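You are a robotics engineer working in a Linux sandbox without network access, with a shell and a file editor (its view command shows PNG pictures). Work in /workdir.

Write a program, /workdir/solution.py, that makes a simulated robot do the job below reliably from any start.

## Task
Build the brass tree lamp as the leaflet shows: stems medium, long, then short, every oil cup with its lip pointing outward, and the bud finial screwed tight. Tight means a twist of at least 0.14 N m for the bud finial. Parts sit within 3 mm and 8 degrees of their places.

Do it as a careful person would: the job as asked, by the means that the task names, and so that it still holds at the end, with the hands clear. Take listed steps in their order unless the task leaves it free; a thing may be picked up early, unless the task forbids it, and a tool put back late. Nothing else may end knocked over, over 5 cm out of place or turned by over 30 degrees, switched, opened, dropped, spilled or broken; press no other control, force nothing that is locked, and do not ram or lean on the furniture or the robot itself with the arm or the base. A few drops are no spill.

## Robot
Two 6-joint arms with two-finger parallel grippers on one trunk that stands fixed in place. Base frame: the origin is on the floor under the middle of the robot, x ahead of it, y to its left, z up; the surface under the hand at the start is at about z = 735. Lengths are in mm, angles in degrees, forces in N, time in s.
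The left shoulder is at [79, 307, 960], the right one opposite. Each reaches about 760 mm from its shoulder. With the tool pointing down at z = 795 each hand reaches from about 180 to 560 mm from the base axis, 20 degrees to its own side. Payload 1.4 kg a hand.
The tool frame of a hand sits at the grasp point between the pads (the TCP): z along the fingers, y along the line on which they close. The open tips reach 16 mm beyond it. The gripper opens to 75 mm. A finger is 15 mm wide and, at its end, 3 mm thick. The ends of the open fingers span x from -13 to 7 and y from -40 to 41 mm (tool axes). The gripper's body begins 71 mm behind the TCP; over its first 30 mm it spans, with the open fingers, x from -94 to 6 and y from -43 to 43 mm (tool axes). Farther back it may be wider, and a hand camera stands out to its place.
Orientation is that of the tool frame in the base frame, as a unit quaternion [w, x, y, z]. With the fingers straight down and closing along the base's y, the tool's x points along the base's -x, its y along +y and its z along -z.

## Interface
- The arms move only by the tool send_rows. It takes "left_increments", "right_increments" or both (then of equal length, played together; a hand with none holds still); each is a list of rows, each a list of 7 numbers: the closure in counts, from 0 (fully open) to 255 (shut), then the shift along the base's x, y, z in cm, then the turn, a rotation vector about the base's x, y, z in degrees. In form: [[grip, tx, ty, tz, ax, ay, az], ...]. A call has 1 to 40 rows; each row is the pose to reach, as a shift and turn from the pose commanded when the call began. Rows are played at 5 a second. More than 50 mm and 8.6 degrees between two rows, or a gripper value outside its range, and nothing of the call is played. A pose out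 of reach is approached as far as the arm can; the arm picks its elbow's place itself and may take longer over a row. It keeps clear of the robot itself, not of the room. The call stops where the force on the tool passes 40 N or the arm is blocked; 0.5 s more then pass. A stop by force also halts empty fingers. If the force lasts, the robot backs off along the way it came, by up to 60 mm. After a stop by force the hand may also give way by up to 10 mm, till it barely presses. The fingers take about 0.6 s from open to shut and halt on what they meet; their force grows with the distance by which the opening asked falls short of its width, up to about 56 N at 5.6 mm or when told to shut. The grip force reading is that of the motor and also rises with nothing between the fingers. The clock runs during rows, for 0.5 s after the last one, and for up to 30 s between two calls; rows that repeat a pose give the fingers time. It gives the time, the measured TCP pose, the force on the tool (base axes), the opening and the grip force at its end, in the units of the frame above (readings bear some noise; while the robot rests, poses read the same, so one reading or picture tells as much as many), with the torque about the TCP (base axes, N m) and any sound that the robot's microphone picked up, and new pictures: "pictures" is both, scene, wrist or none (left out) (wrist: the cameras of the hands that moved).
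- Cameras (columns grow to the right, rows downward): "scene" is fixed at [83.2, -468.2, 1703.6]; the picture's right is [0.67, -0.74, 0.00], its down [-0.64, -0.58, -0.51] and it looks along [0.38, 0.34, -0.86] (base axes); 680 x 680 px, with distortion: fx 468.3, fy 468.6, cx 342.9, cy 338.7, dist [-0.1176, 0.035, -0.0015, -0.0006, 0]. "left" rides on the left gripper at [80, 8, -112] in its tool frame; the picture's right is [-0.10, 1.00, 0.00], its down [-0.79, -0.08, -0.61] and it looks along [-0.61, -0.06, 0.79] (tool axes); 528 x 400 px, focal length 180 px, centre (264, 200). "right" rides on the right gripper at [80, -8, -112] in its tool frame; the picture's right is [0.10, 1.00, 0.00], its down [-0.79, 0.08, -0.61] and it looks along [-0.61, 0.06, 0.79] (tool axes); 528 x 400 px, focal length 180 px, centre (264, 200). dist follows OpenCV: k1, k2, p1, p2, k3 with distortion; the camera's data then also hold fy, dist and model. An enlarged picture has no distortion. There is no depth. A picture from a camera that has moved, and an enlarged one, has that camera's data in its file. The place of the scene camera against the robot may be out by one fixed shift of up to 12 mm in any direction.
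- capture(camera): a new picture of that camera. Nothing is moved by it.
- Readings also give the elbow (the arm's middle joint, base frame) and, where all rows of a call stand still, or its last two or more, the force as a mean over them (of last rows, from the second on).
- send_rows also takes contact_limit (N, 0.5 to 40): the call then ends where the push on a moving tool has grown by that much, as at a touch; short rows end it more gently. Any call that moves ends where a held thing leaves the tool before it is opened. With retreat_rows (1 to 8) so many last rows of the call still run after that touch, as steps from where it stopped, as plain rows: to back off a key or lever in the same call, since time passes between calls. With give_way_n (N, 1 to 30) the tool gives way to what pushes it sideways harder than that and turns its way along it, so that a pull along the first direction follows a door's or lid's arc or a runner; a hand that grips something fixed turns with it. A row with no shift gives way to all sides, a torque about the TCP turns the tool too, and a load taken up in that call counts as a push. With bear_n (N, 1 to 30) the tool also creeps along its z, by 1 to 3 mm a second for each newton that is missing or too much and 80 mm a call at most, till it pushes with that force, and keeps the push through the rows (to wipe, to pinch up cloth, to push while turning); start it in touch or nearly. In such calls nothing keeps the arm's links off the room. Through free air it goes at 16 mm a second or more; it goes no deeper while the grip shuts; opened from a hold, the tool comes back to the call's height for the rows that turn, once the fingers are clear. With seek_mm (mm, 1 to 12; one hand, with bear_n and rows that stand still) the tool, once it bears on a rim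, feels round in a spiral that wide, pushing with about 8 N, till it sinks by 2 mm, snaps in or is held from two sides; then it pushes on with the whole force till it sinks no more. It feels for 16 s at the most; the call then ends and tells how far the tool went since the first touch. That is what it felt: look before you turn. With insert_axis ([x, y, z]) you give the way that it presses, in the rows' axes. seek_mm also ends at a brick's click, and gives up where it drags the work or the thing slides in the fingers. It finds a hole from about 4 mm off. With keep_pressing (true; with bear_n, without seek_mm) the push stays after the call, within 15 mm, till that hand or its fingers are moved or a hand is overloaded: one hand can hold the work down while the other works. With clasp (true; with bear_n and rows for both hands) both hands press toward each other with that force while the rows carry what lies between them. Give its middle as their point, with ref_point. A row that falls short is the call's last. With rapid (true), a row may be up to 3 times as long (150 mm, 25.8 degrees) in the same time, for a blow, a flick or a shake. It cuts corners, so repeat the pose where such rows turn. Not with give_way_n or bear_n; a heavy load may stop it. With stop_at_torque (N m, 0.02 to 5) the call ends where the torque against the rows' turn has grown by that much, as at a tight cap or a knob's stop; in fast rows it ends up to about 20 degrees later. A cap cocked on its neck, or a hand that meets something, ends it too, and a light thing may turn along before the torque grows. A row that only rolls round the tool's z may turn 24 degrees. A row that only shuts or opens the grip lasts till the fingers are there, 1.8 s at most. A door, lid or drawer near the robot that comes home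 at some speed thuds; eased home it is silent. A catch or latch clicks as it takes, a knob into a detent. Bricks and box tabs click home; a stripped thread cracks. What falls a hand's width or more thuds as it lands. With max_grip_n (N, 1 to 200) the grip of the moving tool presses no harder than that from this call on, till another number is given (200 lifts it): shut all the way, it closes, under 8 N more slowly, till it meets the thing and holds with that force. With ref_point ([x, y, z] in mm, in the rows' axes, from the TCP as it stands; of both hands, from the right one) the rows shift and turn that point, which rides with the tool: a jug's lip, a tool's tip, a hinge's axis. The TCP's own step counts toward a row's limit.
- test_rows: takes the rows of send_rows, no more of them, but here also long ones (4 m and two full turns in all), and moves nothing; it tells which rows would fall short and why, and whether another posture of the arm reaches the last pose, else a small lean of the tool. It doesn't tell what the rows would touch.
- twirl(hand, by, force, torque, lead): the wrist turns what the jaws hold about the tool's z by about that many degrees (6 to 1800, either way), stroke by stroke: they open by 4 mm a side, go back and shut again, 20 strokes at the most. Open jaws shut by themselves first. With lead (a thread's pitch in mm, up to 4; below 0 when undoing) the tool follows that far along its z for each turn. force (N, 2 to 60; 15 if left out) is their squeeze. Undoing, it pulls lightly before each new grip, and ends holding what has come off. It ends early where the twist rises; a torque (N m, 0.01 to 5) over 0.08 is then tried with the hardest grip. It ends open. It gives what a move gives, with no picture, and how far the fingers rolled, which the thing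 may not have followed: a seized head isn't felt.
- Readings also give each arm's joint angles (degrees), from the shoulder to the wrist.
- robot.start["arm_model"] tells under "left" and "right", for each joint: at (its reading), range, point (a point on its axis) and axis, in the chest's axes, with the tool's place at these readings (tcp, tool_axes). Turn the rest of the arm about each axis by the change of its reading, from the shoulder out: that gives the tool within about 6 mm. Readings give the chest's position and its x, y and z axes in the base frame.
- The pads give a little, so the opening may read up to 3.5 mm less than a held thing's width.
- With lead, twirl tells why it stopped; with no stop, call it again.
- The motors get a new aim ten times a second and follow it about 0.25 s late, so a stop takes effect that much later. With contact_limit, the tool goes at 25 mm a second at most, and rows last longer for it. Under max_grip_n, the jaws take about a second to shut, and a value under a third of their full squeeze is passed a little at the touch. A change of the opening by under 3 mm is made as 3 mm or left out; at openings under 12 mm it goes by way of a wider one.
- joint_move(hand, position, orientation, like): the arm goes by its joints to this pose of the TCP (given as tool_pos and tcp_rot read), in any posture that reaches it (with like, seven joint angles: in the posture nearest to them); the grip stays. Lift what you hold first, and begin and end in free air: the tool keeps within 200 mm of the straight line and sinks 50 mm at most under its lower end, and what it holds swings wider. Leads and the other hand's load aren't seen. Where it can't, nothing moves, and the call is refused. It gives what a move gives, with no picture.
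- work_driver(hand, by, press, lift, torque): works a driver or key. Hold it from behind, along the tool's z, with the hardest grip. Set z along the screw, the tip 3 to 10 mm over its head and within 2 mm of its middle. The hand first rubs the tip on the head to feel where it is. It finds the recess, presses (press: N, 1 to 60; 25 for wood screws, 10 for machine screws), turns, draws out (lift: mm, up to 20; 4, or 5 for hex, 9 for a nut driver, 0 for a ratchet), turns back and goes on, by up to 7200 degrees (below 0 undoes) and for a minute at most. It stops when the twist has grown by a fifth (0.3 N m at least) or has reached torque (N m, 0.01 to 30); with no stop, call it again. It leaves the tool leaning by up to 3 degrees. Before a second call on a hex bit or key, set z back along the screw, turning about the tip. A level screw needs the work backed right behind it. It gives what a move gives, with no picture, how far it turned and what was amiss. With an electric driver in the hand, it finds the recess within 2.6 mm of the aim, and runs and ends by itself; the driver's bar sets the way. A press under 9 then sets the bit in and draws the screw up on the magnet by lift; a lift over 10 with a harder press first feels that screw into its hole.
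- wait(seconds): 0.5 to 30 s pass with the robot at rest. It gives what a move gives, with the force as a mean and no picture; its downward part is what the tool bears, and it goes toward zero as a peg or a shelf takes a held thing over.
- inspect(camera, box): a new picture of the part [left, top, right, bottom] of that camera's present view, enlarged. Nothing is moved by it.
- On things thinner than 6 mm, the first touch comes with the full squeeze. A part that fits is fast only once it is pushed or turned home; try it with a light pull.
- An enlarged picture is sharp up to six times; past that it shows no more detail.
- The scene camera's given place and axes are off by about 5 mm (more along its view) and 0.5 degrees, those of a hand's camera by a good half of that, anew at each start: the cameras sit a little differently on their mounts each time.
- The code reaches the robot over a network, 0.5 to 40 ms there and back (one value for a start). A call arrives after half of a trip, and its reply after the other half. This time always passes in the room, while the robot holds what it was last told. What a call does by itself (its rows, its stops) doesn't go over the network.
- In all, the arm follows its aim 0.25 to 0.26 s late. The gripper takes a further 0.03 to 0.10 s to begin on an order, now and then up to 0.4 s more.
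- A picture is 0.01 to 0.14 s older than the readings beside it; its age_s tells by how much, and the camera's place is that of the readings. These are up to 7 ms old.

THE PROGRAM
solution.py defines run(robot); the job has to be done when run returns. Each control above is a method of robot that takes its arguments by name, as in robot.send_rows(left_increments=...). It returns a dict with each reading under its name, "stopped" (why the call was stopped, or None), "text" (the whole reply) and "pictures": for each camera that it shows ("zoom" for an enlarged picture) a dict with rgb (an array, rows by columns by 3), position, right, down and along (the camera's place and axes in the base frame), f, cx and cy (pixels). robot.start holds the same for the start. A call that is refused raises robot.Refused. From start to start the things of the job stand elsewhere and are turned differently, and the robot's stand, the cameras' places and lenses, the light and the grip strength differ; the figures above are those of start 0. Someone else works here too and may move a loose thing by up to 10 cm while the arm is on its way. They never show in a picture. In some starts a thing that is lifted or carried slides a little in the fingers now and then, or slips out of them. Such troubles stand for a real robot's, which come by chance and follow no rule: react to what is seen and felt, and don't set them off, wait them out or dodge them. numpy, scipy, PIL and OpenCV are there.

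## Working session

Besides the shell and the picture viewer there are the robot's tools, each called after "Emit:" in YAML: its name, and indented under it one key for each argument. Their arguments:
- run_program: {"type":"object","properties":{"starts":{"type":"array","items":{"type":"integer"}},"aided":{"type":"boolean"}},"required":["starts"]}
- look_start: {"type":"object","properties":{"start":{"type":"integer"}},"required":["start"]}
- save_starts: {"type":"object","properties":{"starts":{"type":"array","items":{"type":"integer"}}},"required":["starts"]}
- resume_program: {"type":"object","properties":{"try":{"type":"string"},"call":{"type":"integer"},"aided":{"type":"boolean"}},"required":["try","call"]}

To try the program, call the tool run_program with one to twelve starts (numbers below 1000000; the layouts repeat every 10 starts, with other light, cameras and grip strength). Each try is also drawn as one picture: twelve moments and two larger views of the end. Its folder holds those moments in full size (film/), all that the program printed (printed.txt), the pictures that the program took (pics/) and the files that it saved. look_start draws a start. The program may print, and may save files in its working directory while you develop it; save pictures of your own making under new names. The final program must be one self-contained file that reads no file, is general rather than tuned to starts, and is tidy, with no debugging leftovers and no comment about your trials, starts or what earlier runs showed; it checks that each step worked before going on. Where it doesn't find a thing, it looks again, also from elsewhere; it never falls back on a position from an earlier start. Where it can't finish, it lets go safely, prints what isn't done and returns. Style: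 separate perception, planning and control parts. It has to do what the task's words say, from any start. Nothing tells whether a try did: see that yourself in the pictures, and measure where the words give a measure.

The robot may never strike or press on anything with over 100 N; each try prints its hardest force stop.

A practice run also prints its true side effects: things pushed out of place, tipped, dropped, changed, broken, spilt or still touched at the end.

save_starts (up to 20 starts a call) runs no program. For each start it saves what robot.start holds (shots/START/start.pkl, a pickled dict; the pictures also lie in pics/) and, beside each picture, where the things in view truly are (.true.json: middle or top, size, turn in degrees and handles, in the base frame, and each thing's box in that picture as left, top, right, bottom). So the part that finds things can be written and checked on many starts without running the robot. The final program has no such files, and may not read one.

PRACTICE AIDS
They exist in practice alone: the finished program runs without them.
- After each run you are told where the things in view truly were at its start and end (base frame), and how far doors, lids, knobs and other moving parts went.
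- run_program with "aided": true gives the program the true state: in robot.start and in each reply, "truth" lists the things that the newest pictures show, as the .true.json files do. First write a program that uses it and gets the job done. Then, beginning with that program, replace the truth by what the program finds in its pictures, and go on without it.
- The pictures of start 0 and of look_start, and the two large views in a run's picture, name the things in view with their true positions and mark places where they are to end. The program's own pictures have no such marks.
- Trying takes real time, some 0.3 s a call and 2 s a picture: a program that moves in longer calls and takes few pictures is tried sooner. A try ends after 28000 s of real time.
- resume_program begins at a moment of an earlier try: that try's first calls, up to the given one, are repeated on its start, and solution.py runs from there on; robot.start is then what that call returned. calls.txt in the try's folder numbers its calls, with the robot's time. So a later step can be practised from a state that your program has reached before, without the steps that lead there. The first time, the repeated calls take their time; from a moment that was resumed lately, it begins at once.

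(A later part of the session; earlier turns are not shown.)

Emit:
run_program:
  starts: [0,4,7]
  aided: true

```text
start 0: the program ran to its end; ended at 74 s after 58 calls; force stops 0; side effects: none; picture: runs/008_start0/film.png
truly, at the start (base frame, mm): medium lamp stem middle [669.0, -376.0, 757.0], turned -153.0 degrees; four-armed crown middle [520.0, 140.0, 759.0], turned -90.0 degrees; brass oil cup middle [391.0, 344.0, 760.0], turned 2.0 degrees; brass oil cup middle [487.0, 366.0, 760.0], turned 100.0 degrees; brass oil cup middle [561.0, 360.0, 760.0], turned 110.0 degrees; brass oil cup middle [390.0, 212.0, 760.0], turned 175.0 degrees; long lamp stem middle [637.0, -515.0, 750.0], turned 88.0 degrees; three-armed crown middle [428.0, -476.0, 759.0], turned -12.0 degrees; brass oil cup middle [360.0, 303.0, 751.0], turned 46.0 degrees; brass oil cup middle [486.0, 275.0, 760.0], turned -110.0 degrees; brass oil cup middle [563.0, 272.0, 760.0], turned -30.0 degrees; short lamp stem middle [551.0, -473.0, 761.0], turned -163.0 degrees; bud finial middle [672.0, -294.0, 748.0], turned -57.0 degrees; green school t-shirt middle [423.0, 561.0, 769.0], its own corners (two of the hem, then the upper outer ends) [[436.0, 528.0, 745.0], [440.0, 554.0, 740.0], [508.0, 619.0, 740.0], [321.0, 534.0, 740.0]], the middle of its top edge [405.0, 605.0, 741.0], 22% lying open; washing basket middle [420.0, 555.0, 780.0], turned 0.0 degrees; lamp foot middle [478.0, -260.0, 863.0], turned -90.0 degrees
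truly, at the end (base frame, mm): medium lamp stem middle [669.0, -376.0, 757.0], turned -153.0 degrees; four-armed crown middle [520.0, 140.0, 759.0], turned -90.0 degrees; brass oil cup middle [391.0, 344.0, 760.0], turned 2.0 degrees; brass oil cup middle [487.0, 366.0, 760.0], turned 100.0 degrees; brass oil cup middle [561.0, 360.0, 760.0], turned 110.0 degrees; brass oil cup middle [390.0, 212.0, 760.0], turned 175.0 degrees; long lamp stem middle [637.0, -515.0, 750.0], turned 88.0 degrees; three-armed crown middle [428.0, -476.0, 759.0], turned -12.0 degrees; brass oil cup middle [360.0, 303.0, 751.0], turned 46.0 degrees; brass oil cup middle [486.0, 275.0, 760.0], turned -110.0 degrees; brass oil cup middle [563.0, 272.0, 760.0], turned -30.0 degrees; short lamp stem middle [551.0, -473.0, 761.0], turned -163.0 degrees; bud finial middle [672.0, -294.0, 748.0], turned -57.0 degrees; lamp foot middle [478.0, -260.0, 863.0], turned -90.0 degrees; lamp work board middle [488.0, -330.0, 747.0], turned -90.0 degrees; lamp parts board middle [488.0, 230.0, 741.0], turned -90.0 degrees
  0.08  0.55 -0.07 -2.66]
[8 8s c2] fit learn_posture [0.85] [-0.74  0.23 -1.84  6.68 13.08 -2.18]
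[10 12s c2] fit find_mount [0.62] [ 0.02 -0.13  0.08  0.66  0.08 -2.92]
[11 12s c3] fit learn_posture [0.89] [-0.6  -0.43 -1.47 -5.92 12.74  0.37]
[13 16s c3] fit learn_posture [0.85] [-0.27 -0.22  0.97 -0.05 -4.24 -0.72]
[15 18s c3] fit learn_posture [0.82] [ 0.01 -0.52 -1.31 -7.84  4.47 -2.43]
[17 22s c4] fit learn_posture [0.97] [-0.85  0.11 -2.41 -3.92 16.49  0.19]
[19 25s c4] fit find_foot [0.79]
[20 25s c4] fit find_foot [0.98]
[23 30s c4] fit measure_board [0.78] [-0.08  0.11 -0.    0.    0.   -0.02]
[26 37s c4] fit find_mount [0.89] [-0.01  0.09 -0.12  0.02 -0.4  -0.07]
[27 37s c4] fit learn_posture [0.91 0.85 0.83] [-0.85  3.58 -0.92 26.64 11.27  5.57]
[29 41s c5] fit learn_posture [0.74 0.86 0.  ] [-0.55 -0.25 -1.49 -0.04  8.96 -3.58]
[31 44s c5] fit learn_posture [0.84 0.88 0.85] [ 0.05 -0.33 -0.84 -0.5   5.17 -2.76]
[33 46s c6] fit learn_posture [0.89 0.88 0.87] [-0.14 -0.08 -0.81 -0.62  7.45 -2.91]
[35 48s c6] fit learn_posture [0.91 0.88 0.09] [-0.05 -0.27 -1.24 -3.76  3.57 -2.16]
[37 52s c6] fit learn_posture [0.   0.86 0.  ] [ 0.19 -0.09 -1.7  -4.71  1.29 -1.07]
[37 52s c6] right [ 0.11 -0.81 -0.38  0.89 10.37 -2.05 -0.38 -0.12  0.18 -1.15  1.59 -1.13 -0.02 -0.3  -0.02 -0.41 -0.07 -0.18] [ 0.02 -0.13  0.08  1.6   0.56 -2.24]
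[37 52s c6] left [ 0.64 -0.05 -0.87 37.42 17.78  1.85 -0.87 -0.29  0.9   2.52  1.95 -1.87 -0.12 -0.15 -0.    0.75 -0.58  0.01] [-0.01  0.09 -0.12 -0.81 -1.05 -0.75]
[37 52s c6] [ 493.45 -331.67  747.  ] -1.544078521719234 [509.4  228.62 747.  ] -2.210419166477586 [ 487.81 -261.4   747.  ]
[39 55s c6] fit learn_posture [0.92 0.82 0.67] [-0.   -0.06  0.07  0.54  0.9  -0.14]
[42 56s c7] fit learn_posture [0.85 0.88 0.  ] [-0.43 -0.38 -0.53 -1.16  1.29  0.49]
[45 58s c7] fit learn_posture [0.93 0.87 0.61] [-0.08 -0.03  0.05  0.74  0.68 -0.38]
[48 63s c7] fit learn_posture [0.94 0.86 0.85] [-0.23  0.55 -0.06  4.11  0.5  -1.11]
[51 69s c7] fit learn_posture [0.91 0.   0.96] [ 0.84 -0.04  0.3   2.15 -5.33 -3.96]
[54 71s c7] fit learn_posture [0.89 0.9  0.94] [ 0.49 -0.35 -0.45 -1.99 -2.24 -0.73]
[57 74s c8] fit learn_posture [0.91 0.   0.91] [-0.76  0.46 -0.14  3.65  4.18 -1.02]
[58 74s c8] right [ 0.05 -1.23 -0.5  -0.28 11.3   2.48 -0.5   1.05  0.54 -2.05  1.5  -1.28 -0.1  -0.12 -0.02 -1.04 -0.17 -0.45]
[58 74s c8] left [ 0.57 -0.11 -0.75 37.56 16.43  0.79 -0.75 -0.35  0.91  2.58  1.99 -1.58 -0.06 -0.14 -0.01  0.72 -0.34 -0.42]

start 4: the program ran to its end; ended at 76 s after 58 calls; force stops 0; side effects: none; picture: runs/008_start4/film.png
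truly, at the start (base frame, mm): medium lamp stem middle [637.0, -380.0, 757.0], turned -36.0 degrees; four-armed crown middle [452.0, 62.0, 759.0], turned 97.0 degrees; brass oil cup middle [352.0, 372.0, 747.0], turned -95.0 degrees; brass oil cup middle [487.0, 366.0, 760.0], turned 100.0 degrees; brass oil cup middle [561.0, 360.0, 760.0], turned 110.0 degrees; brass oil cup middle [380.0, 196.0, 760.0], turned 120.0 degrees; long lamp stem middle [560.0, -467.0, 777.0], turned 139.0 degrees; three-armed crown middle [407.0, -448.0, 759.0], turned -179.0 degrees; brass oil cup middle [343.0, 275.0, 747.0], turned 168.0 degrees; brass oil cup middle [486.0, 275.0, 760.0], turned -110.0 degrees; brass oil cup middle [563.0, 272.0, 760.0], turned -30.0 degrees; short lamp stem middle [547.0, -548.0, 751.0], turned 167.0 degrees; bud finial middle [625.0, -298.0, 748.0], turned 122.0 degrees; green school t-shirt middle [423.0, 561.0, 769.0], its own corners (two of the hem, then the upper outer ends) [[436.0, 528.0, 745.0], [440.0, 554.0, 740.0], [508.0, 619.0, 740.0], [321.0, 534.0, 740.0]], the middle of its top edge [405.0, 605.0, 741.0], 22% lying open; washing basket middle [420.0, 555.0, 780.0], turned 0.0 degrees; lamp foot middle [478.0, -260.0, 863.0], turned -90.0 degrees
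truly, at the end (base frame, mm): medium lamp stem middle [637.0, -380.0, 757.0], turned -36.0 degrees; four-armed crown middle [452.0, 62.0, 759.0], turned 97.0 degrees; brass oil cup middle [352.0, 372.0, 747.0], turned -95.0 degrees; brass oil cup middle [487.0, 366.0, 760.0], turned 100.0 degrees; brass oil cup middle [561.0, 360.0, 760.0], turned 110.0 degrees; brass oil cup middle [380.0, 196.0, 760.0], turned 120.0 degrees; three-armed crown middle [407.0, -448.0, 759.0], turned -179.0 degrees; brass oil cup middle [343.0, 275.0, 747.0], turned 168.0 degrees; brass oil cup middle [486.0, 275.0, 760.0], turned -110.0 degrees; brass oil cup middle [563.0, 272.0, 760.0], turned -30.0 degrees; bud finial middle [625.0, -298.0, 748.0], turned 122.0 degrees; lamp foot middle [478.0, -260.0, 863.0], turned -90.0 degrees; lamp work board middle [488.0, -330.0, 747.0], turned -90.0 degrees; lamp parts board middle [488.0, 230.0, 741.0], turned -90.0 degrees; leaflet middle [668.0, 220.0, 882.0], turned -90.0 degrees; washing basket middle [420.0, 555.0, 780.0], turned 0.0 degrees
learn_posture [0.89] [ 0.3   0.04 -0.68 -0.28 -1.47 -0.94]
[10 14s c2] fit find_mount [0.67] [ 0.08  0.03  0.   -1.24  0.76  1.49]
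[11 14s c2] fit learn_posture [0.89] [-0.16 -0.49 -0.7  -3.92  3.7  -0.21]
[13 16s c3] fit learn_posture [0.92] [ 0.06  0.2   2.06 -2.11 -9.1   1.36]
[15 19s c3] fit learn_posture [0.9] [ 0.25 -0.28 -0.69 -7.18  3.   -1.16]
[17 24s c3] fit learn_posture [0.85] [-0.92 -0.36  1.41  6.34  8.08 -4.56]
[19 27s c4] fit find_foot [0.95]
[20 27s c4] fit find_foot [0.9]
[23 33s c4] fit measure_board [0.86] [-0.09  0.11  0.    0.    0.   -0.02]
[26 40s c4] fit find_mount [0.88] [ 0.03  0.04 -0.14  0.52  0.17 -2.34]
[27 40s c4] fit learn_posture [0.91 0.85 0.83] [ -1.3   -1.54  -1.41 -14.81  11.62   2.48]
[29 43s c5] fit learn_posture [0.74 0.89 0.  ] [-0.25 -1.   -0.78 -6.61  3.53 -3.55]
[31 47s c5] fit learn_posture [0.87 0.89 0.87] [ -0.05  -0.78   2.25 -11.86  -9.3   -3.78]
[33 49s c6] fit learn_posture [0.95 0.85 0.9 ] [ 0.07 -0.07 -0.44 -0.72  0.42 -0.83]
[35 51s c6] fit learn_posture [0.91 0.84 0.41] [-0.11 -0.34  2.   -0.12 -6.92 -1.64]
[37 54s c6] fit learn_posture [0.   0.86 0.  ] [ 0.36 -0.51 -0.67 -7.34 -1.94 -3.79]
[37 54s c6] right [-0.11 -0.28  0.44  5.84 -8.77 -2.26  0.44 -0.22 -0.07  1.86  0.04  1.07 -0.07 -0.06  0.06 -0.16 -0.59 -0.24] [ 0.08  0.03  0.   -2.46  2.01  0.46]
[37 54s c6] left [  0.11  -0.19   0.44 -14.79  -2.49   6.42   0.44  -0.16   1.11  -2.94   0.84  -1.31  -0.1    0.01   0.01   0.24  -0.5    0.11] [ 0.03  0.04 -0.14  0.57 -0.39 -2.34]
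[37 54s c6] [ 488.66 -332.32  747.  ] 0.7776122880415234 [481.76 230.35 747.  ] 0.5177222069068272 [ 481.35 -262.7   747.  ]
[39 57s c7] fit learn_posture [0.95 0.87 0.71] [ 0.04  0.08 -0.08  0.73  0.54 -0.13]
[42 58s c7] fit learn_posture [0.88 0.85 0.  ] [-0.45 -0.31 -0.3  -0.73  2.01 -1.14]
[45 60s c7] fit learn_posture [0.95 0.87 0.8 ] [0.07 0.02 0.21 0.7  0.09 0.45]
[48 65s c7] fit learn_posture [0.96 0.83 0.84] [-0.12  0.57 -0.01  3.52 -0.18 -0.19]
[51 70s c7] fit learn_posture [0.93 0.   0.88] [ 0.73  0.2  -0.27  2.52 -4.6  -3.48]
[54 72s c8] fit learn_posture [0.91 0.83 0.88] [ 0.19  0.13  0.01  0.57 -1.92 -0.87]
[57 76s c8] fit learn_posture [0.94 0.   0.76] [-0.7   0.61 -0.17  4.3   3.86 -0.11]
[58 76s c8] right [-0.   -0.48  0.35  5.51 -9.1   1.04  0.35  0.71  0.11  1.26  0.    0.94 -0.21  0.1   0.08 -0.94 -0.93 -1.01]
[58 76s c8] left [  0.04  -0.31   0.51 -14.93  -3.12   5.78   0.51  -0.06   1.09  -2.96   0.87  -1.13  -0.09   0.04  -0.     0.11  -0.36  -0.08]

start 7: the program ran to its end; ended at 72 s after 58 calls; force stops 0; side effects: none; picture: runs/008_start7/film.png
truly, at the start (base frame, mm): medium lamp stem middle [642.0, -250.0, 753.0], turned -125.0 degrees; four-armed crown middle [520.0, 140.0, 759.0], turned -90.0 degrees; brass oil cup middle [416.0, 360.0, 760.0], turned 60.0 degrees; brass oil cup middle [487.0, 366.0, 760.0], turned 100.0 degrees; brass oil cup middle [561.0, 360.0, 760.0], turned 110.0 degrees; brass oil cup middle [398.0, 84.0, 760.0], turned -155.0 degrees; long lamp stem middle [573.0, -425.0, 777.0], turned -90.0 degrees; three-armed crown middle [442.0, -451.0, 759.0], turned -23.0 degrees; brass oil cup middle [349.0, 273.0, 747.0], turned -128.0 degrees; brass oil cup middle [486.0, 275.0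, 760.0], turned -110.0 degrees; brass oil cup middle [563.0, 259.0, 760.0], turned -180.0 degrees; short lamp stem middle [342.0, -344.0, 751.0], turned 97.0 degrees; bud finial middle [616.0, -358.0, 752.0], turned 2.0 degrees; lamp foot middle [478.0, -260.0, 863.0], turned -90.0 degrees; green school t-shirt middle [423.0, 561.0, 769.0], its own corners (two of the hem, then the upper outer ends) [[436.0, 528.0, 745.0], [440.0, 554.0, 740.0], [508.0, 619.0, 740.0], [321.0, 534.0, 740.0]], the middle of its top edge [405.0, 605.0, 741.0], 22% lying open; washing basket middle [420.0, 555.0, 780.0], turned 0.0 degrees
truly, at the end (base frame, mm): medium lamp stem middle [642.0, -250.0, 753.0], turned -125.0 degrees; four-armed crown middle [520.0, 140.0, 759.0], turned -90.0 degrees; brass oil cup middle [416.0, 360.0, 760.0], turned 60.0 degrees; brass oil cup middle [487.0, 366.0, 760.0], turned 100.0 degrees; brass oil cup middle [561.0, 360.0, 760.0], turned 110.0 degrees; brass oil cup middle [398.0, 84.0, 760.0], turned -155.0 degrees; long lamp stem middle [573.0, -425.0, 777.0], turned -90.0 degrees; three-armed crown middle [442.0, -451.0, 759.0], turned -23.0 degrees; brass oil cup middle [349.0, 273.0, 747.0], turned -128.0 degrees; brass oil cup middle [486.0, 275.0, 760.0], turned -110.0 degrees; brass oil cup middle [563.0, 259.0, 760.0], turned -180.0 degrees; short lamp stem middle [342.0, -344.0, 751.0], turned 97.0 degrees; bud finial middle [616.0, -358.0, 752.0], turned 2.0 degrees; lamp foot middle [478.0, -260.0, 863.0], turned -90.0 degrees; lamp work board middle [488.0, -330.0, 747.0], turned -90.0 degrees; lamp parts board middle [488.0, 230.0, 741.0], turned -90.0 degrees
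 0.    0.11 -0.1 ]
[8 7s c2] fit learn_posture [0.92] [-0.22  0.03  0.68  0.37 -1.6  -1.35]
[10 11s c2] fit find_mount [0.63] [ 0.11 -0.04 -0.04  0.15 -0.11 -0.02]
[11 11s c2] fit learn_posture [0.88] [ -0.33  -0.48   0.6  -10.44   0.78  -0.37]
[13 14s c3] fit learn_posture [0.93] [-0.28  0.09  0.46  1.91 -0.43 -0.16]
[15 16s c3] fit learn_posture [0.92] [ 0.03 -0.31  0.59 -3.03 -6.2  -0.26]
[17 20s c3] fit learn_posture [0.9] [-0.94 -0.3  -0.24 -3.79 11.05 -0.81]
[19 24s c4] fit find_foot [0.94]
[20 24s c4] fit find_foot [0.89]
[23 30s c4] fit measure_board [0.88] [-0.06  0.09 -0.   -0.    0.   -0.02]
[26 37s c4] fit find_mount [0.91] [ 0.23  0.03 -0.3  -1.55 -1.07  5.1 ]
[27 37s c4] fit learn_posture [0.89 0.93 0.82] [-0.7  -0.63  1.57 -6.89  2.05  2.05]
[29 40s c5] fit learn_posture [0.74 0.88 0.  ] [-0.14 -0.43 -1.83 -0.93  9.97 -1.94]
[31 43s c5] fit learn_posture [0.84 0.88 0.9 ] [ 0.07 -0.85 -1.62 -2.84  6.07 -2.01]
[33 45s c5] fit learn_posture [0.85 0.88 0.68] [-0.01  0.06 -1.72 -0.8   7.26 -0.86]
[35 47s c6] fit learn_posture [0.91 0.88 0.23] [ 0.02 -0.19 -2.03 -5.96  7.34 -1.63]
[37 50s c6] fit learn_posture [0.   0.92 0.  ] [ 0.17 -0.62 -1.77 -6.38  3.05 -3.51]
[37 50s c6] right [ 0.03 -0.27 -0.23 -1.53  8.98 -1.15 -0.23 -0.35  0.03 -0.88  1.78 -0.75  0.09  0.05 -0.01 -0.16 -0.14 -0.27] [ 0.17  0.   -0.   -0.49 -0.4  -0.44]
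[37 50s c6] left [ 0.53 -0.17 -0.51 11.89 10.41  3.35 -0.51 -0.08  0.44 -1.32  1.5   1.4  -0.   -0.11  0.06  0.19 -0.43 -0.01] [ 0.23  0.03 -0.3  -4.49  1.47  3.03]
[37 50s c6] [ 491.26 -330.11  747.  ] -0.7621031789874353 [502.71 230.24 747.  ] -1.3300089253314424 [ 484.95 -259.07  747.  ]
[39 53s c6] fit learn_posture [0.86 0.88 0.87] [ 0.16  0.13  0.02  1.13 -0.59  0.51]
[42 55s c7] fit learn_posture [0.85 0.93 0.  ] [-0.42 -0.3  -0.13 -1.04  2.08 -0.75]
[45 56s c7] fit learn_posture [0.89 0.9  0.77] [ 0.06  0.05  0.18  0.93 -1.93  0.72]
[48 62s c7] fit learn_posture [0.9  0.91 0.92] [-0.31  0.33 -0.16  1.56  3.74 -0.12]
[51 66s c7] fit learn_posture [0.94 0.   0.96] [ 0.68 -0.    0.38  1.6  -5.05 -2.58]
[54 68s c7] fit learn_posture [0.9  0.88 0.95] [ 0.29 -0.29 -0.21 -1.13 -1.53 -0.92]
[57 72s c8] fit learn_posture [0.9  0.   0.86] [-0.8   0.77 -0.11  5.79  4.53 -0.21]
[58 72s c8] right [-0.16 -0.53 -0.24 -2.45  9.81  2.2  -0.24  0.33  0.53 -1.68  1.78 -0.68 -0.03  0.17  0.02 -1.1  -0.48 -0.72]
[58 72s c8] left [ 0.57 -0.24 -0.45 12.08  9.6   2.85 -0.45 -0.07  0.43 -1.28  1.55  1.48  0.04 -0.09  0.05  0.06 -0.32 -0.35]
```

```bash
cd /workdir; cat > dev/m.py <<'E'
import sys,glob,cv2,numpy as np
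# usage: m.py dir ncol pattern...   (numbers = dbg index, a-b ranges)
d=sys.argv[1]; n=int(sys.argv[2]); F=[]
for p in sys.argv[3:]:
    if p.replace('-','').isdigit():
        a,b=(p.split('-')*2)[:2]; F+=[f for i in range(int(a),int(b)+1) for f in glob.glob(f'{d}/dbg/{i:03d}_*')]
    else: F+=sorted(glob.glob(f'{d}/dbg/*{p}*')) if '/' not in p else sorted(glob.glob(p if p.startswith(('runs','/')) else f'{d}/{p}'))
ims=[cv2.imread(f) for f in F]; ims=[cv2.resize(i,(int(i.shape[1]*400/i.shape[0]),400),interpolation=cv2.INTER_AREA) for i in ims]
w=max(i.shape[1] for i in ims); ims=[np.pad(i,((0,0),(0,w-i.shape[1]),(0,0))) for i in ims]; ims+=[ims[0]*0]*(-len(ims)%n)
im=np.vstack([np.hstack(ims[i:i+n]) for i in range(0,len(ims),n)]); k=min(1,1600/im.shape[1]); cv2.imwrite('/workdir/view/a.png',cv2.resize(im,None,fx=k,fy=k,interpolation=cv2.INTER_AREA)); print([f.split('/')[-1] for f in F])
E
ls runs/008_start0/dbg | tr '\n' ' '; python3 dev/m.py runs/008_start0 3 2 4 12 22 25 27
```

```text
001_2_measure_board.jpg 002_4_find_mount.jpg 003_5_learn_posture.jpg 004_7_find_mount.jpg 005_8_learn_posture.jpg 006_10_find_mount.jpg 007_11_learn_posture.jpg 008_13_learn_posture.jpg 009_15_learn_posture.jpg 010_17_learn_posture.jpg 011_19_find_foot.jpg 012_20_find_foot.jpg 013_23_measure_board.jpg 014_26_find_mount.jpg 015_27_learn_posture.jpg 016_29_learn_posture.jpg 017_31_learn_posture.jpg 018_33_learn_posture.jpg 019_35_learn_posture.jpg 020_37_learn_posture.jpg 021_39_learn_posture.jpg 022_42_learn_posture.jpg 023_45_learn_posture.jpg 024_48_learn_posture.jpg 025_51_learn_posture.jpg 026_54_learn_posture.jpg 027_57_learn_posture.jpg ['002_4_find_mount.jpg', '004_7_find_mount.jpg', '012_20_find_foot.jpg', '022_42_learn_posture.jpg', '025_51_learn_posture.jpg', '027_57_learn_posture.jpg']
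```

View /workdir/view/a.png

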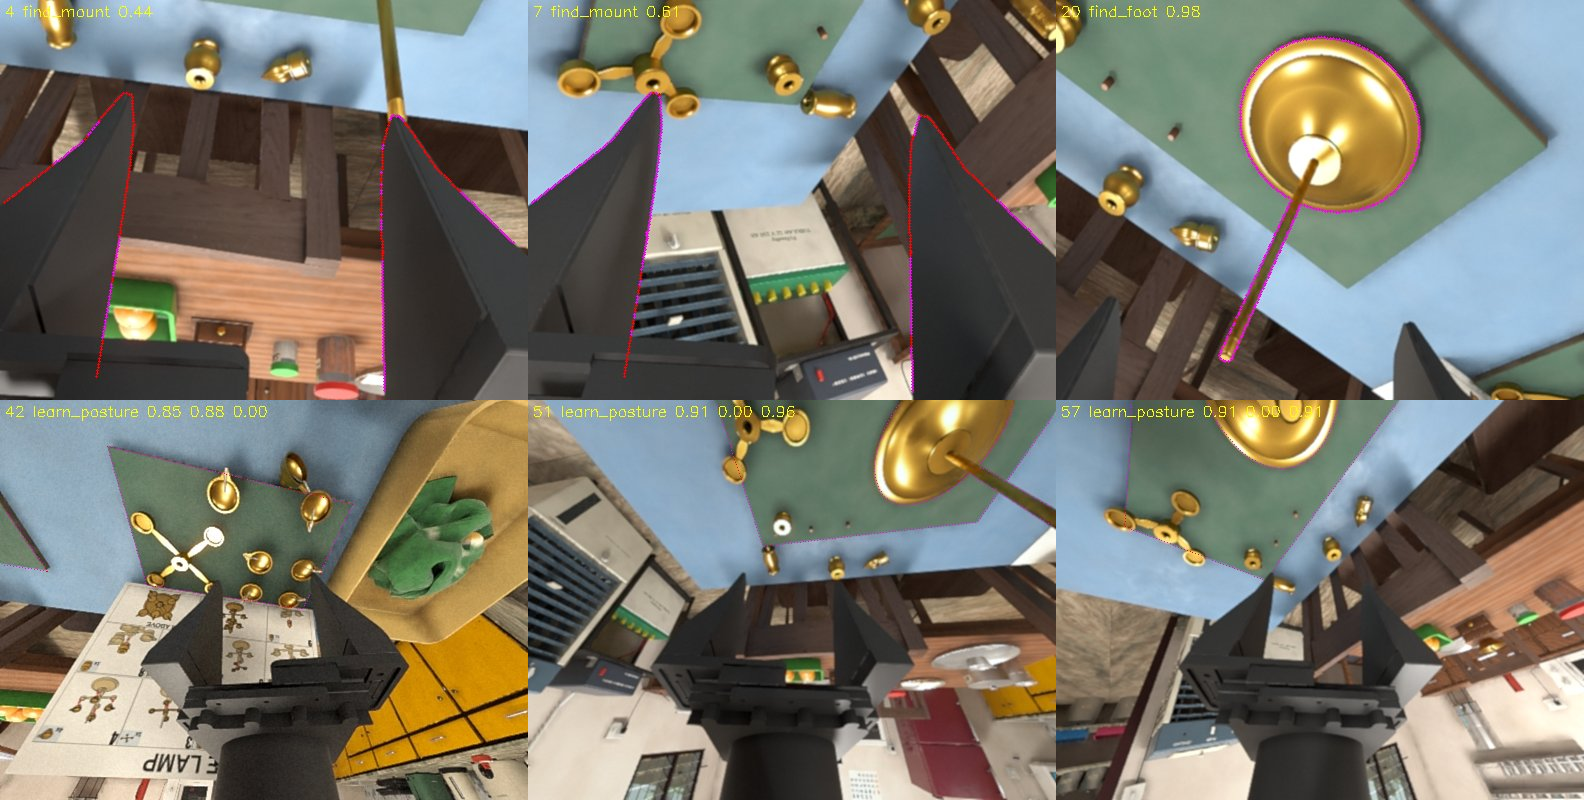

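```bash
cd /workdir; ls; ls dev dev/src; wc -l dev/src/*.py
```

```text
dev
pics
runs
shots
solution.py
start0
view
dev:
__pycache__
build.py
c1.pkl
c1.py
c2.py
c3.py
f1.py
f2.py
kin.py
m.py
mock.py
p1.py
per.py
s1.py
s2.py
sol.py
src
v1.py
v2.py
v3.py
x1.py

dev/src:
a_geometry.py
b_models.py
c_vision.py
d_planning.py
e_control.py
f_job.py
y_debug.py
  185 dev/src/a_geometry.py
  193 dev/src/b_models.py
  366 dev/src/c_vision.py
  328 dev/src/d_planning.py
  116 dev/src/e_control.py
  153 dev/src/f_job.py
   39 dev/src/y_debug.py
 1380 total
```

```bash
cd /workdir; cat dev/src/a_geometry.py dev/src/b_models.py
```

```text
"""Builds the brass tree lamp.

The arm nearer to the lamp foot (the builder) fits every part. The other arm (the helper)
brings the parts that the builder cannot reach and lends its camera as a side view.
Lengths are in mm, angles in degrees; a pose is a 4 x 4 matrix in the base frame.
"""
import copy
import functools
import heapq
import itertools

import cv2
import numpy as np
from scipy.optimize import least_squares
from scipy.spatial import ConvexHull
from scipy.spatial.distance import cdist
from scipy.spatial.transform import Rotation

cv2.setNumThreads(1)

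# ======================================================================================
# Geometry
# ======================================================================================

UP = np.array([0.0, 0.0, 1.0])


def shift(x, y=None, z=None):
    """Pose of a pure shift, given as one vector or three numbers (arrays give many poses)."""
    vector = np.asarray(x, float) if y is None else np.stack(np.broadcast_arrays(x, y, z), -1)
    pose = np.tile(np.eye(4), vector.shape[:-1] + (1, 1))
    pose[..., :3, 3] = vector
    return pose


def turn(axis, angle):
    """Pose of a pure turn about "x", "y" or "z" (an array of angles gives many poses)."""
    i, j = {"x": (1, 2), "y": (2, 0), "z": (0, 1)}[axis]
    angle = np.radians(angle)
    pose = np.tile(np.eye(4), np.shape(angle) + (1, 1))
    pose[..., i, i] = pose[..., j, j] = np.cos(angle)
    pose[..., j, i] = np.sin(angle)
    pose[..., i, j] = -np.sin(angle)
    return pose


def make_pose(rotation, position):
    pose = shift(position)
    pose[:3, :3] = rotation
    return pose


def invert(pose):
    return np.linalg.inv(pose)


def apply(pose, points):
    return points @ np.swapaxes(pose[..., :3, :3], -1, -2) + pose[..., None, :3, 3]


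def nudge(pose, twist):
    """The pose turned about its own origin by twist[:3] and shifted by twist[3:]."""
    rotation = Rotation.from_rotvec(twist[:3], degrees=True).as_matrix()
    return make_pose(rotation @ pose[:3, :3], pose[:3, 3] + twist[3:])


def twist_between(start, end):
    """The twist that nudges start onto end."""
    rotation = Rotation.from_matrix(end[..., :3, :3] @ np.swapaxes(start[..., :3, :3], -1, -2))
    return np.concatenate([rotation.as_rotvec(degrees=True), end[..., :3, 3] - start[..., :3, 3]], -1)


def norm(vector):
    return np.linalg.norm(vector, axis=-1)


def wrap(angle, period=360.0):
    return (angle + period / 2) % period - period / 2


def bearing(vector):
    return np.degrees(np.arctan2(vector[..., 1], vector[..., 0]))


def heading(angle):
    return turn("z", angle)[..., :3, 0]


def angle_between(a, b):
    return np.degrees(np.arctan2(norm(np.cross(a, b)), np.sum(a * b, -1)))


def tilt_of(pose):
    return angle_between(pose[..., :3, 2], UP)


def aligned(pose, axis):
    """The pose turned the shortest way till its z lies along the axis."""
    normal = np.cross(pose[:3, 2], axis)
    angle = angle_between(pose[:3, 2], axis)
    return nudge(pose, np.r_[normal / max(norm(normal), 1e-9) * angle, 0, 0, 0])


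def tool_attitude(azimuth, pitch):
    """Fingers leaning by pitch from straight down toward the azimuth, closing level."""
    return turn("z", azimuth) @ turn("y", 180.0 - np.asarray(pitch))


def ring(radius, height, count=48):
    return radius * heading(np.arange(count) * 360.0 / count) + height * UP


def box(xs, ys, zs):
    return np.array(list(itertools.product(xs, ys, zs)), float)


def lathe(profile, count=48):
    """Convex pieces of the solid that a (radius, height) profile sweeps round z."""
    runs = [list(profile[:2])]
    for radius, height in profile[2:]:
        (r0, h0), (r1, h1) = runs[-1][-2:]
        if (r1 - r0) * (height - h1) < (h1 - h0) * (radius - r1):
            runs.append([(r1, h1)])
        runs[-1].append((radius, height))
    return [np.vstack([ring(r, h, count) for r, h in run]) for run in runs]


def strip(stations, low, high):
    """Flat convex piece along x, from (x, half width) stations."""
    return np.vstack([box([x], [-half, half], [low, high]) for x, half in stations])


def thinned(points, spacing):
    return points[np.unique(np.round(points / spacing), axis=0, return_index=True)[1]]


def clustered(points, cell=24.0, size=40):
    """The points in compact groups of equal size, as one array."""
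    labels = np.unique(np.floor(points / cell), axis=0, return_inverse=True)[1].ravel()
    groups = [points[labels == label] for label in np.unique(labels)]
    return np.array([np.resize(group[i:i + size], (size, 3))
                     for group in groups for i in range(0, len(group), size)]).reshape(-1, size, 3)


class Convex:
    """A convex solid, for distances, lines of sight and points spread over its surface."""

    def __init__(self, corners):
        self.corners = corners
        self.hull = ConvexHull(corners)
        self.planes = thinned(self.hull.equations, np.array([0.01, 0.01, 0.01, 0.1]))

    def distance(self, points):
        """A lower bound of the distance from outside; negative inside."""
        heights = self.planes[:, :3] @ points.reshape(-1, 3).T + self.planes[:, 3:]
        return heights.max(0).reshape(points.shape[:-1])

    def hides(self, origin, points, margin=0.0):
        """Which of the points have the solid between them and the origin."""
        rate = (points - origin) @ self.planes[:, :3].T
        room = margin - self.planes[:, 3] - self.planes[:, :3] @ origin
        reach = room / np.where(np.abs(rate) < 1e-9, 1e-9, rate)
        enters = np.where(rate < 0, reach, 0).max(1)
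        leaves = np.where(rate >= 0, reach, 1).min(1)
        return enters < np.minimum(leaves, 1)

    def surface(self, spacing):
        points = []
        for a, b, c in self.corners[self.hull.simplices]:
            count = int(max(norm(a - b), norm(b - c), norm(c - a)) / spacing) + 2
            u, v = np.triu_indices(count)
            points.append(a + np.outer(count - 1 - v, b - a) / (count - 1) + np.outer(u, c - a) / (count - 1))
        return thinned(np.vstack([self.corners] + points), spacing)


class Shell:
    """The convex solids of one rigid thing, with a few points on their surfaces."""

    def __init__(self, pieces):
        self.solids = [Convex(piece) for piece in pieces]
        self.points = thinned(np.vstack([solid.surface(35.0) for solid in self.solids]), 1.0)
        self.middle = (self.points.max(0) + self.points.min(0)) / 2
        self.radius = norm(self.points - self.middle).max()


# ======================================================================================
# Models of the kit and of the robot
# ======================================================================================

TABLE_Z = 735.0
BOARD_Z = 747.0
WORK_BOARD = (230.0, 390.0)
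PARTS_BOARD = (230.0, 350.0)
PEGS = [(85, 160), (85, -30), (85, -95), (85, -160)]
COLLAR_HEIGHT = 39.0
ROD_HEIGHT = 233.0
SOCKET_FLOOR = 3.0
SOCKET_RIM = 11.0


class Kind:
    """One kind of part. Its frame has the origin in the middle of its underside, z up.

    core: the round convex pieces that the fingers may touch; extras: those they may not.
    folds: its symmetry about z (0 for round). tilts: the ways in which it comes to rest.
    """

    def __init__(self, name, core, grip_height, grip_width, tilts, extras=(), folds=0,
                 reversible=False, reach=0.0):
        self.name, self.pieces, self.tilts = name, core + list(extras), tilts
        self.grip_height, self.grip_width = grip_height, grip_width
        self.folds, self.reversible, self.reach = folds, reversible, reach
        self.corners = np.vstack(self.pieces)
        self.height = self.corners[:, 2].max()
        self.middle = np.array([0.0, 0.0, self.height / 2])
        self.radius = norm(self.corners - self.middle).max()
        self.points = self._surface(self.pieces)
        self.clusters = clustered(self.points)
        self.shell = Shell([piece[::6] if len(piece) >= 96 else piece for piece in self.pieces])
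        self.extra_clusters = clustered(self._surface(extras)) if extras else self.clusters[:0]

    @staticmethod
    def _surface(pieces):
        coarse = [Convex(piece[::3] if len(piece) >= 96 else piece) for piece in pieces]
        return thinned(np.vstack([solid.surface(5.0) for solid in coarse]), 5.0)


def stem_kind(name, height, half_profile):
    half = [(13.4, 0), (14.3, 1.2), (12.9, 4), (11.6, 4.5)] + half_profile
    profile = half + [(r, height - h) for r, h in half[-2::-1]]
    return Kind(name, lathe(profile), height / 2, 2 * half[-1][0], (0, 90), reversible=True)


def crown_kind(name, arms, reach):
    hub = lathe([(13.5, 0), (13.5, 21.3), (14.6, 22.4), (13.5, 24)])
    socket = lathe([(15.5, 0), (15.5, SOCKET_RIM)])[0] + [reach, 0, 0]
    arm = strip([(12, 3.8), (reach / 2, 6.1), (reach - 13, 3.2)], 0.8, 5.6)
    extras = [apply(turn("z", k * 360.0 / arms), piece) for k in range(arms) for piece in (arm, socket)]
    return Kind(name, hub, 19.0, 27.0, (0,), extras, folds=arms, reach=reach)


MEDIUM = stem_kind("medium stem", 44, [(12.8, 9), (15.4, 13), (17.5, 17), (18.4, 19.8), (18.6, 22)])
LONG = stem_kind("long stem", 60, [(12.6, 12), (13.9, 18), (15.2, 24), (15.7, 30)])
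SHORT = stem_kind("short stem", 28, [(12.6, 7.5), (14.5, 10), (15.9, 12), (16.3, 14)])
LOWER_CROWN = crown_kind("four-armed crown", 4, 80.0)
UPPER_CROWN = crown_kind("three-armed crown", 3, 56.0)
CUP = Kind("oil cup",
           lathe([(9.9, 0), (10.9, 1), (10.9, 7.5), (17.2, 11.4), (20.6, 16.3), (20.6, 22.5), (21.4, 24)]),
           20.0, 41.0, (0, 56, 160), [strip([(19, 8), (32.5, 1.3)], 20.6, 24)], folds=1)
FINIAL = Kind("bud finial",
              lathe([(13.2, 0), (13.9, 1.5), (13.2, 2.8), (13.2, 13), (13.9, 14.3), (13.2, 16), (8, 16.1),
                     (11.6, 21), (13.3, 27), (11.2, 34), (5.7, 43), (0.5, 52)]),
              11.0, 27.0, (0, 90, 120))
FOOT = Kind("lamp foot",
            lathe([(73, 0), (73, 4.4), (65, 9.4), (58, 15), (48, 18.5), (36, 22), (26, 27.5), (18, 34.5),
                   (20.5, 36.5), (20.5, COLLAR_HEIGHT), (3.8, COLLAR_HEIGHT + 0.01),
                   (3.8, ROD_HEIGHT - 1), (2.9, ROD_HEIGHT)], 96),
            0.0, 0.0, (0,))
KIT = {LOWER_CROWN: 1, UPPER_CROWN: 1, CUP: 7, MEDIUM: 1, LONG: 1, SHORT: 1, FINIAL: 1}
STACK = [MEDIUM, LOWER_CROWN, LONG, UPPER_CROWN, SHORT, FINIAL]
CROWN_YAW = {LOWER_CROWN: 45.0, UPPER_CROWN: 0.0}

MAX_OPENING = 75.0
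UPPER_ARM, FOREARM, WRIST_LINK, FOREARM_BEND = 264.0, 252.24, 74.0, 13.76
WRIST_TO_TCP = np.array([44.0, 0.0, 166.3])
JOINT_LOW = np.array([-140.0, -88.0, 22.0, -88.0, -88.0, -118.0])
JOINT_HIGH = np.array([140.0, 118.0, 172.0, 88.0, 88.0, 118.0])


FINGER_SECTIONS = [box((-4, 6.3), (0, 2.6), [15.2]), box((-13.4, 6.2), (0, 4.6), [6]),
                   box((-27, 6.4), (0.7, 6.7), [-9.2]), box((-56.4, 6.4), (3.6, 17), [-35]),
                   box((-80, 6.4), (3.6, 25), [-52]), box((-94, 6.4), (3.6, 25), [-64])]
FINGER_PIECES = [np.vstack(FINGER_SECTIONS[first:last]) for first, last in ((0, 3), (2, 4), (3, 6))]
HAND_PIECES = [box((-94, 8), (-44, 44), (-95, -64)),
               np.vstack([ring(32, z, 8) + [-44, 0, 0] for z in (-90, -200)]),
               box((-92, -70), (-22, 22), (-112, -90))]
CAMERA_PIECES = [box((-15, 80), (-6, 6), (-130, -118)),
                 np.vstack([box([x], (-22, 22), [z]) for x, z in ((76, -122), (92, -103), (107, -118), (91, -137))])]
FINGER, HAND, CAMERA = Shell(FINGER_PIECES), Shell(HAND_PIECES), Shell(CAMERA_PIECES)
WRIST = Shell([box((-105, 35), (-40, 40), (-45, 39)), box((-43, 43), (-43, 43), (-117, -40))])
LOWER_ARM = Shell([box((-56, 42), (-44, 44), (-FOREARM, 0))])


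def finger_poses(opening):
    """Both fingers in the tool frame; the second is the mirror image of the first."""
    return [np.diag([1.0, side, 1.0, 1.0]) @ shift(0.0, np.asarray(opening) / 2, 0.0) for side in (1, -1)]


def hand_shells(tool, opening):
    return [(tool, HAND), (tool, CAMERA)] + [(tool @ finger, FINGER) for finger in finger_poses(opening)]


def link_poses(joints):
    """Poses of forearm, wrist and tool in the shoulder's frame."""
    q = np.moveaxis(np.asarray(joints, float), -1, 0)
    elbow = turn("z", q[0]) @ shift(20, 0, 0) @ turn("y", q[1]) @ shift(0, 0, UPPER_ARM)
    forearm = elbow @ turn("y", q[2] - FOREARM_BEND) @ shift(0, 0, FOREARM)
    wrist = forearm @ turn("y", q[3] + FOREARM_BEND) @ shift(0, 0, WRIST_LINK)
    return forearm, wrist, wrist @ turn("x", q[4]) @ turn("z", q[5]) @ shift(WRIST_TO_TCP)


def solve_joints(tool):
    """Elbow-up joints for tool poses in the shoulder's frame; NaN where out of reach."""
    wrist = tool[..., :3, 3] - tool[..., :3, :3] @ WRIST_TO_TCP
    yaw = bearing(wrist)
    axes = turn("z", -yaw) @ tool
    pitch = np.arctan2(axes[..., 0, 2], axes[..., 2, 2]) % (2 * np.pi)
    out = norm(wrist[..., :2]) - 20 - WRIST_LINK * np.sin(pitch)
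    high = wrist[..., 2] - WRIST_LINK * np.cos(pitch)
    cosine = (out ** 2 + high ** 2 - UPPER_ARM ** 2 - FOREARM ** 2) / (2 * UPPER_ARM * FOREARM)
    bend = np.arccos(np.where(np.abs(cosine) <= 1, cosine, np.nan))
    lean = np.arctan2(out, high) - np.arctan2(FOREARM * np.sin(bend), UPPER_ARM + FOREARM * cosine)
    elbow = bend + np.radians(FOREARM_BEND)
    rest = [lean, elbow, pitch - lean - elbow, -np.arcsin(axes[..., 1, 2].clip(-1, 1)),
            np.arctan2(axes[..., 1, 0], axes[..., 1, 1])]
    return np.stack([yaw, *np.degrees(rest)], -1)


class ArmModel:
    """Kinematics of one arm, with the errors that lie between its readings and the truth."""

    ERROR_SPREAD = np.array([0.6, 0.6, 2.0, 25, 25, 10] + [2.0] * 6 + [0.3] * 3 + [1.0] * 3)

    def __init__(self, shoulder, mount):
        self.shoulder, self.mount = shift(shoulder), mount
        self.sightings = []
        self.errors = np.zeros(18)
        self._use(self.errors)

    def _use(self, errors):
        self.base = nudge(self.shoulder, errors[:6])
        self.offsets = errors[6:12]
        self.flange = nudge(np.eye(4), errors[12:])

    def read_joints(self, read_pose):
        return solve_joints(invert(self.shoulder) @ read_pose)

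    def read_pose(self, joints):
        return self.shoulder @ link_poses(joints)[2]

    def links(self, joints):
        forearm, wrist, tool = link_poses(joints + self.offsets)
        return self.base @ forearm, self.base @ wrist, self.base @ tool @ self.flange

    def tool(self, joints):
        return self.links(joints)[2]

    def camera(self, joints):
        return self.tool(joints) @ self.mount

    def shells(self, joints, opening):
        forearm, wrist, tool = self.links(joints)
        return hand_shells(tool, opening) + [(wrist, WRIST), (forearm, LOWER_ARM)]

    def joints_for(self, tool):
        return solve_joints(invert(self.base) @ tool @ invert(self.flange)) - self.offsets

    @staticmethod
    def leeway(joints):
        """Degrees left to the nearest joint limit; negative where out of reach."""
        return np.nan_to_num(np.minimum(joints - JOINT_LOW, JOINT_HIGH - joints).min(-1), nan=-90.0)

    def learn(self, joints, camera, covariance):
        """Takes in one measured camera pose and fits the errors to all of them."""
        covariance = covariance + np.diag([0.12] * 3 + [0.7] * 3) ** 2
        self.sightings.append((joints, camera, np.linalg.cholesky(np.linalg.inv(covariance)).T))
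        all_joints, cameras, weights = (np.array(column) for column in zip(*self.sightings))

        def misfit(scaled):
            self._use(scaled * self.ERROR_SPREAD)
            return np.r_[scaled, (weights @ twist_between(self.camera(all_joints), cameras)[..., None]).ravel()]

        best = least_squares(misfit, self.errors / self.ERROR_SPREAD, loss="soft_l1", f_scale=3.0,
                             ftol=1e-3, max_nfev=20)
        self.errors = best.x * self.ERROR_SPREAD
        self._use(self.errors)
```

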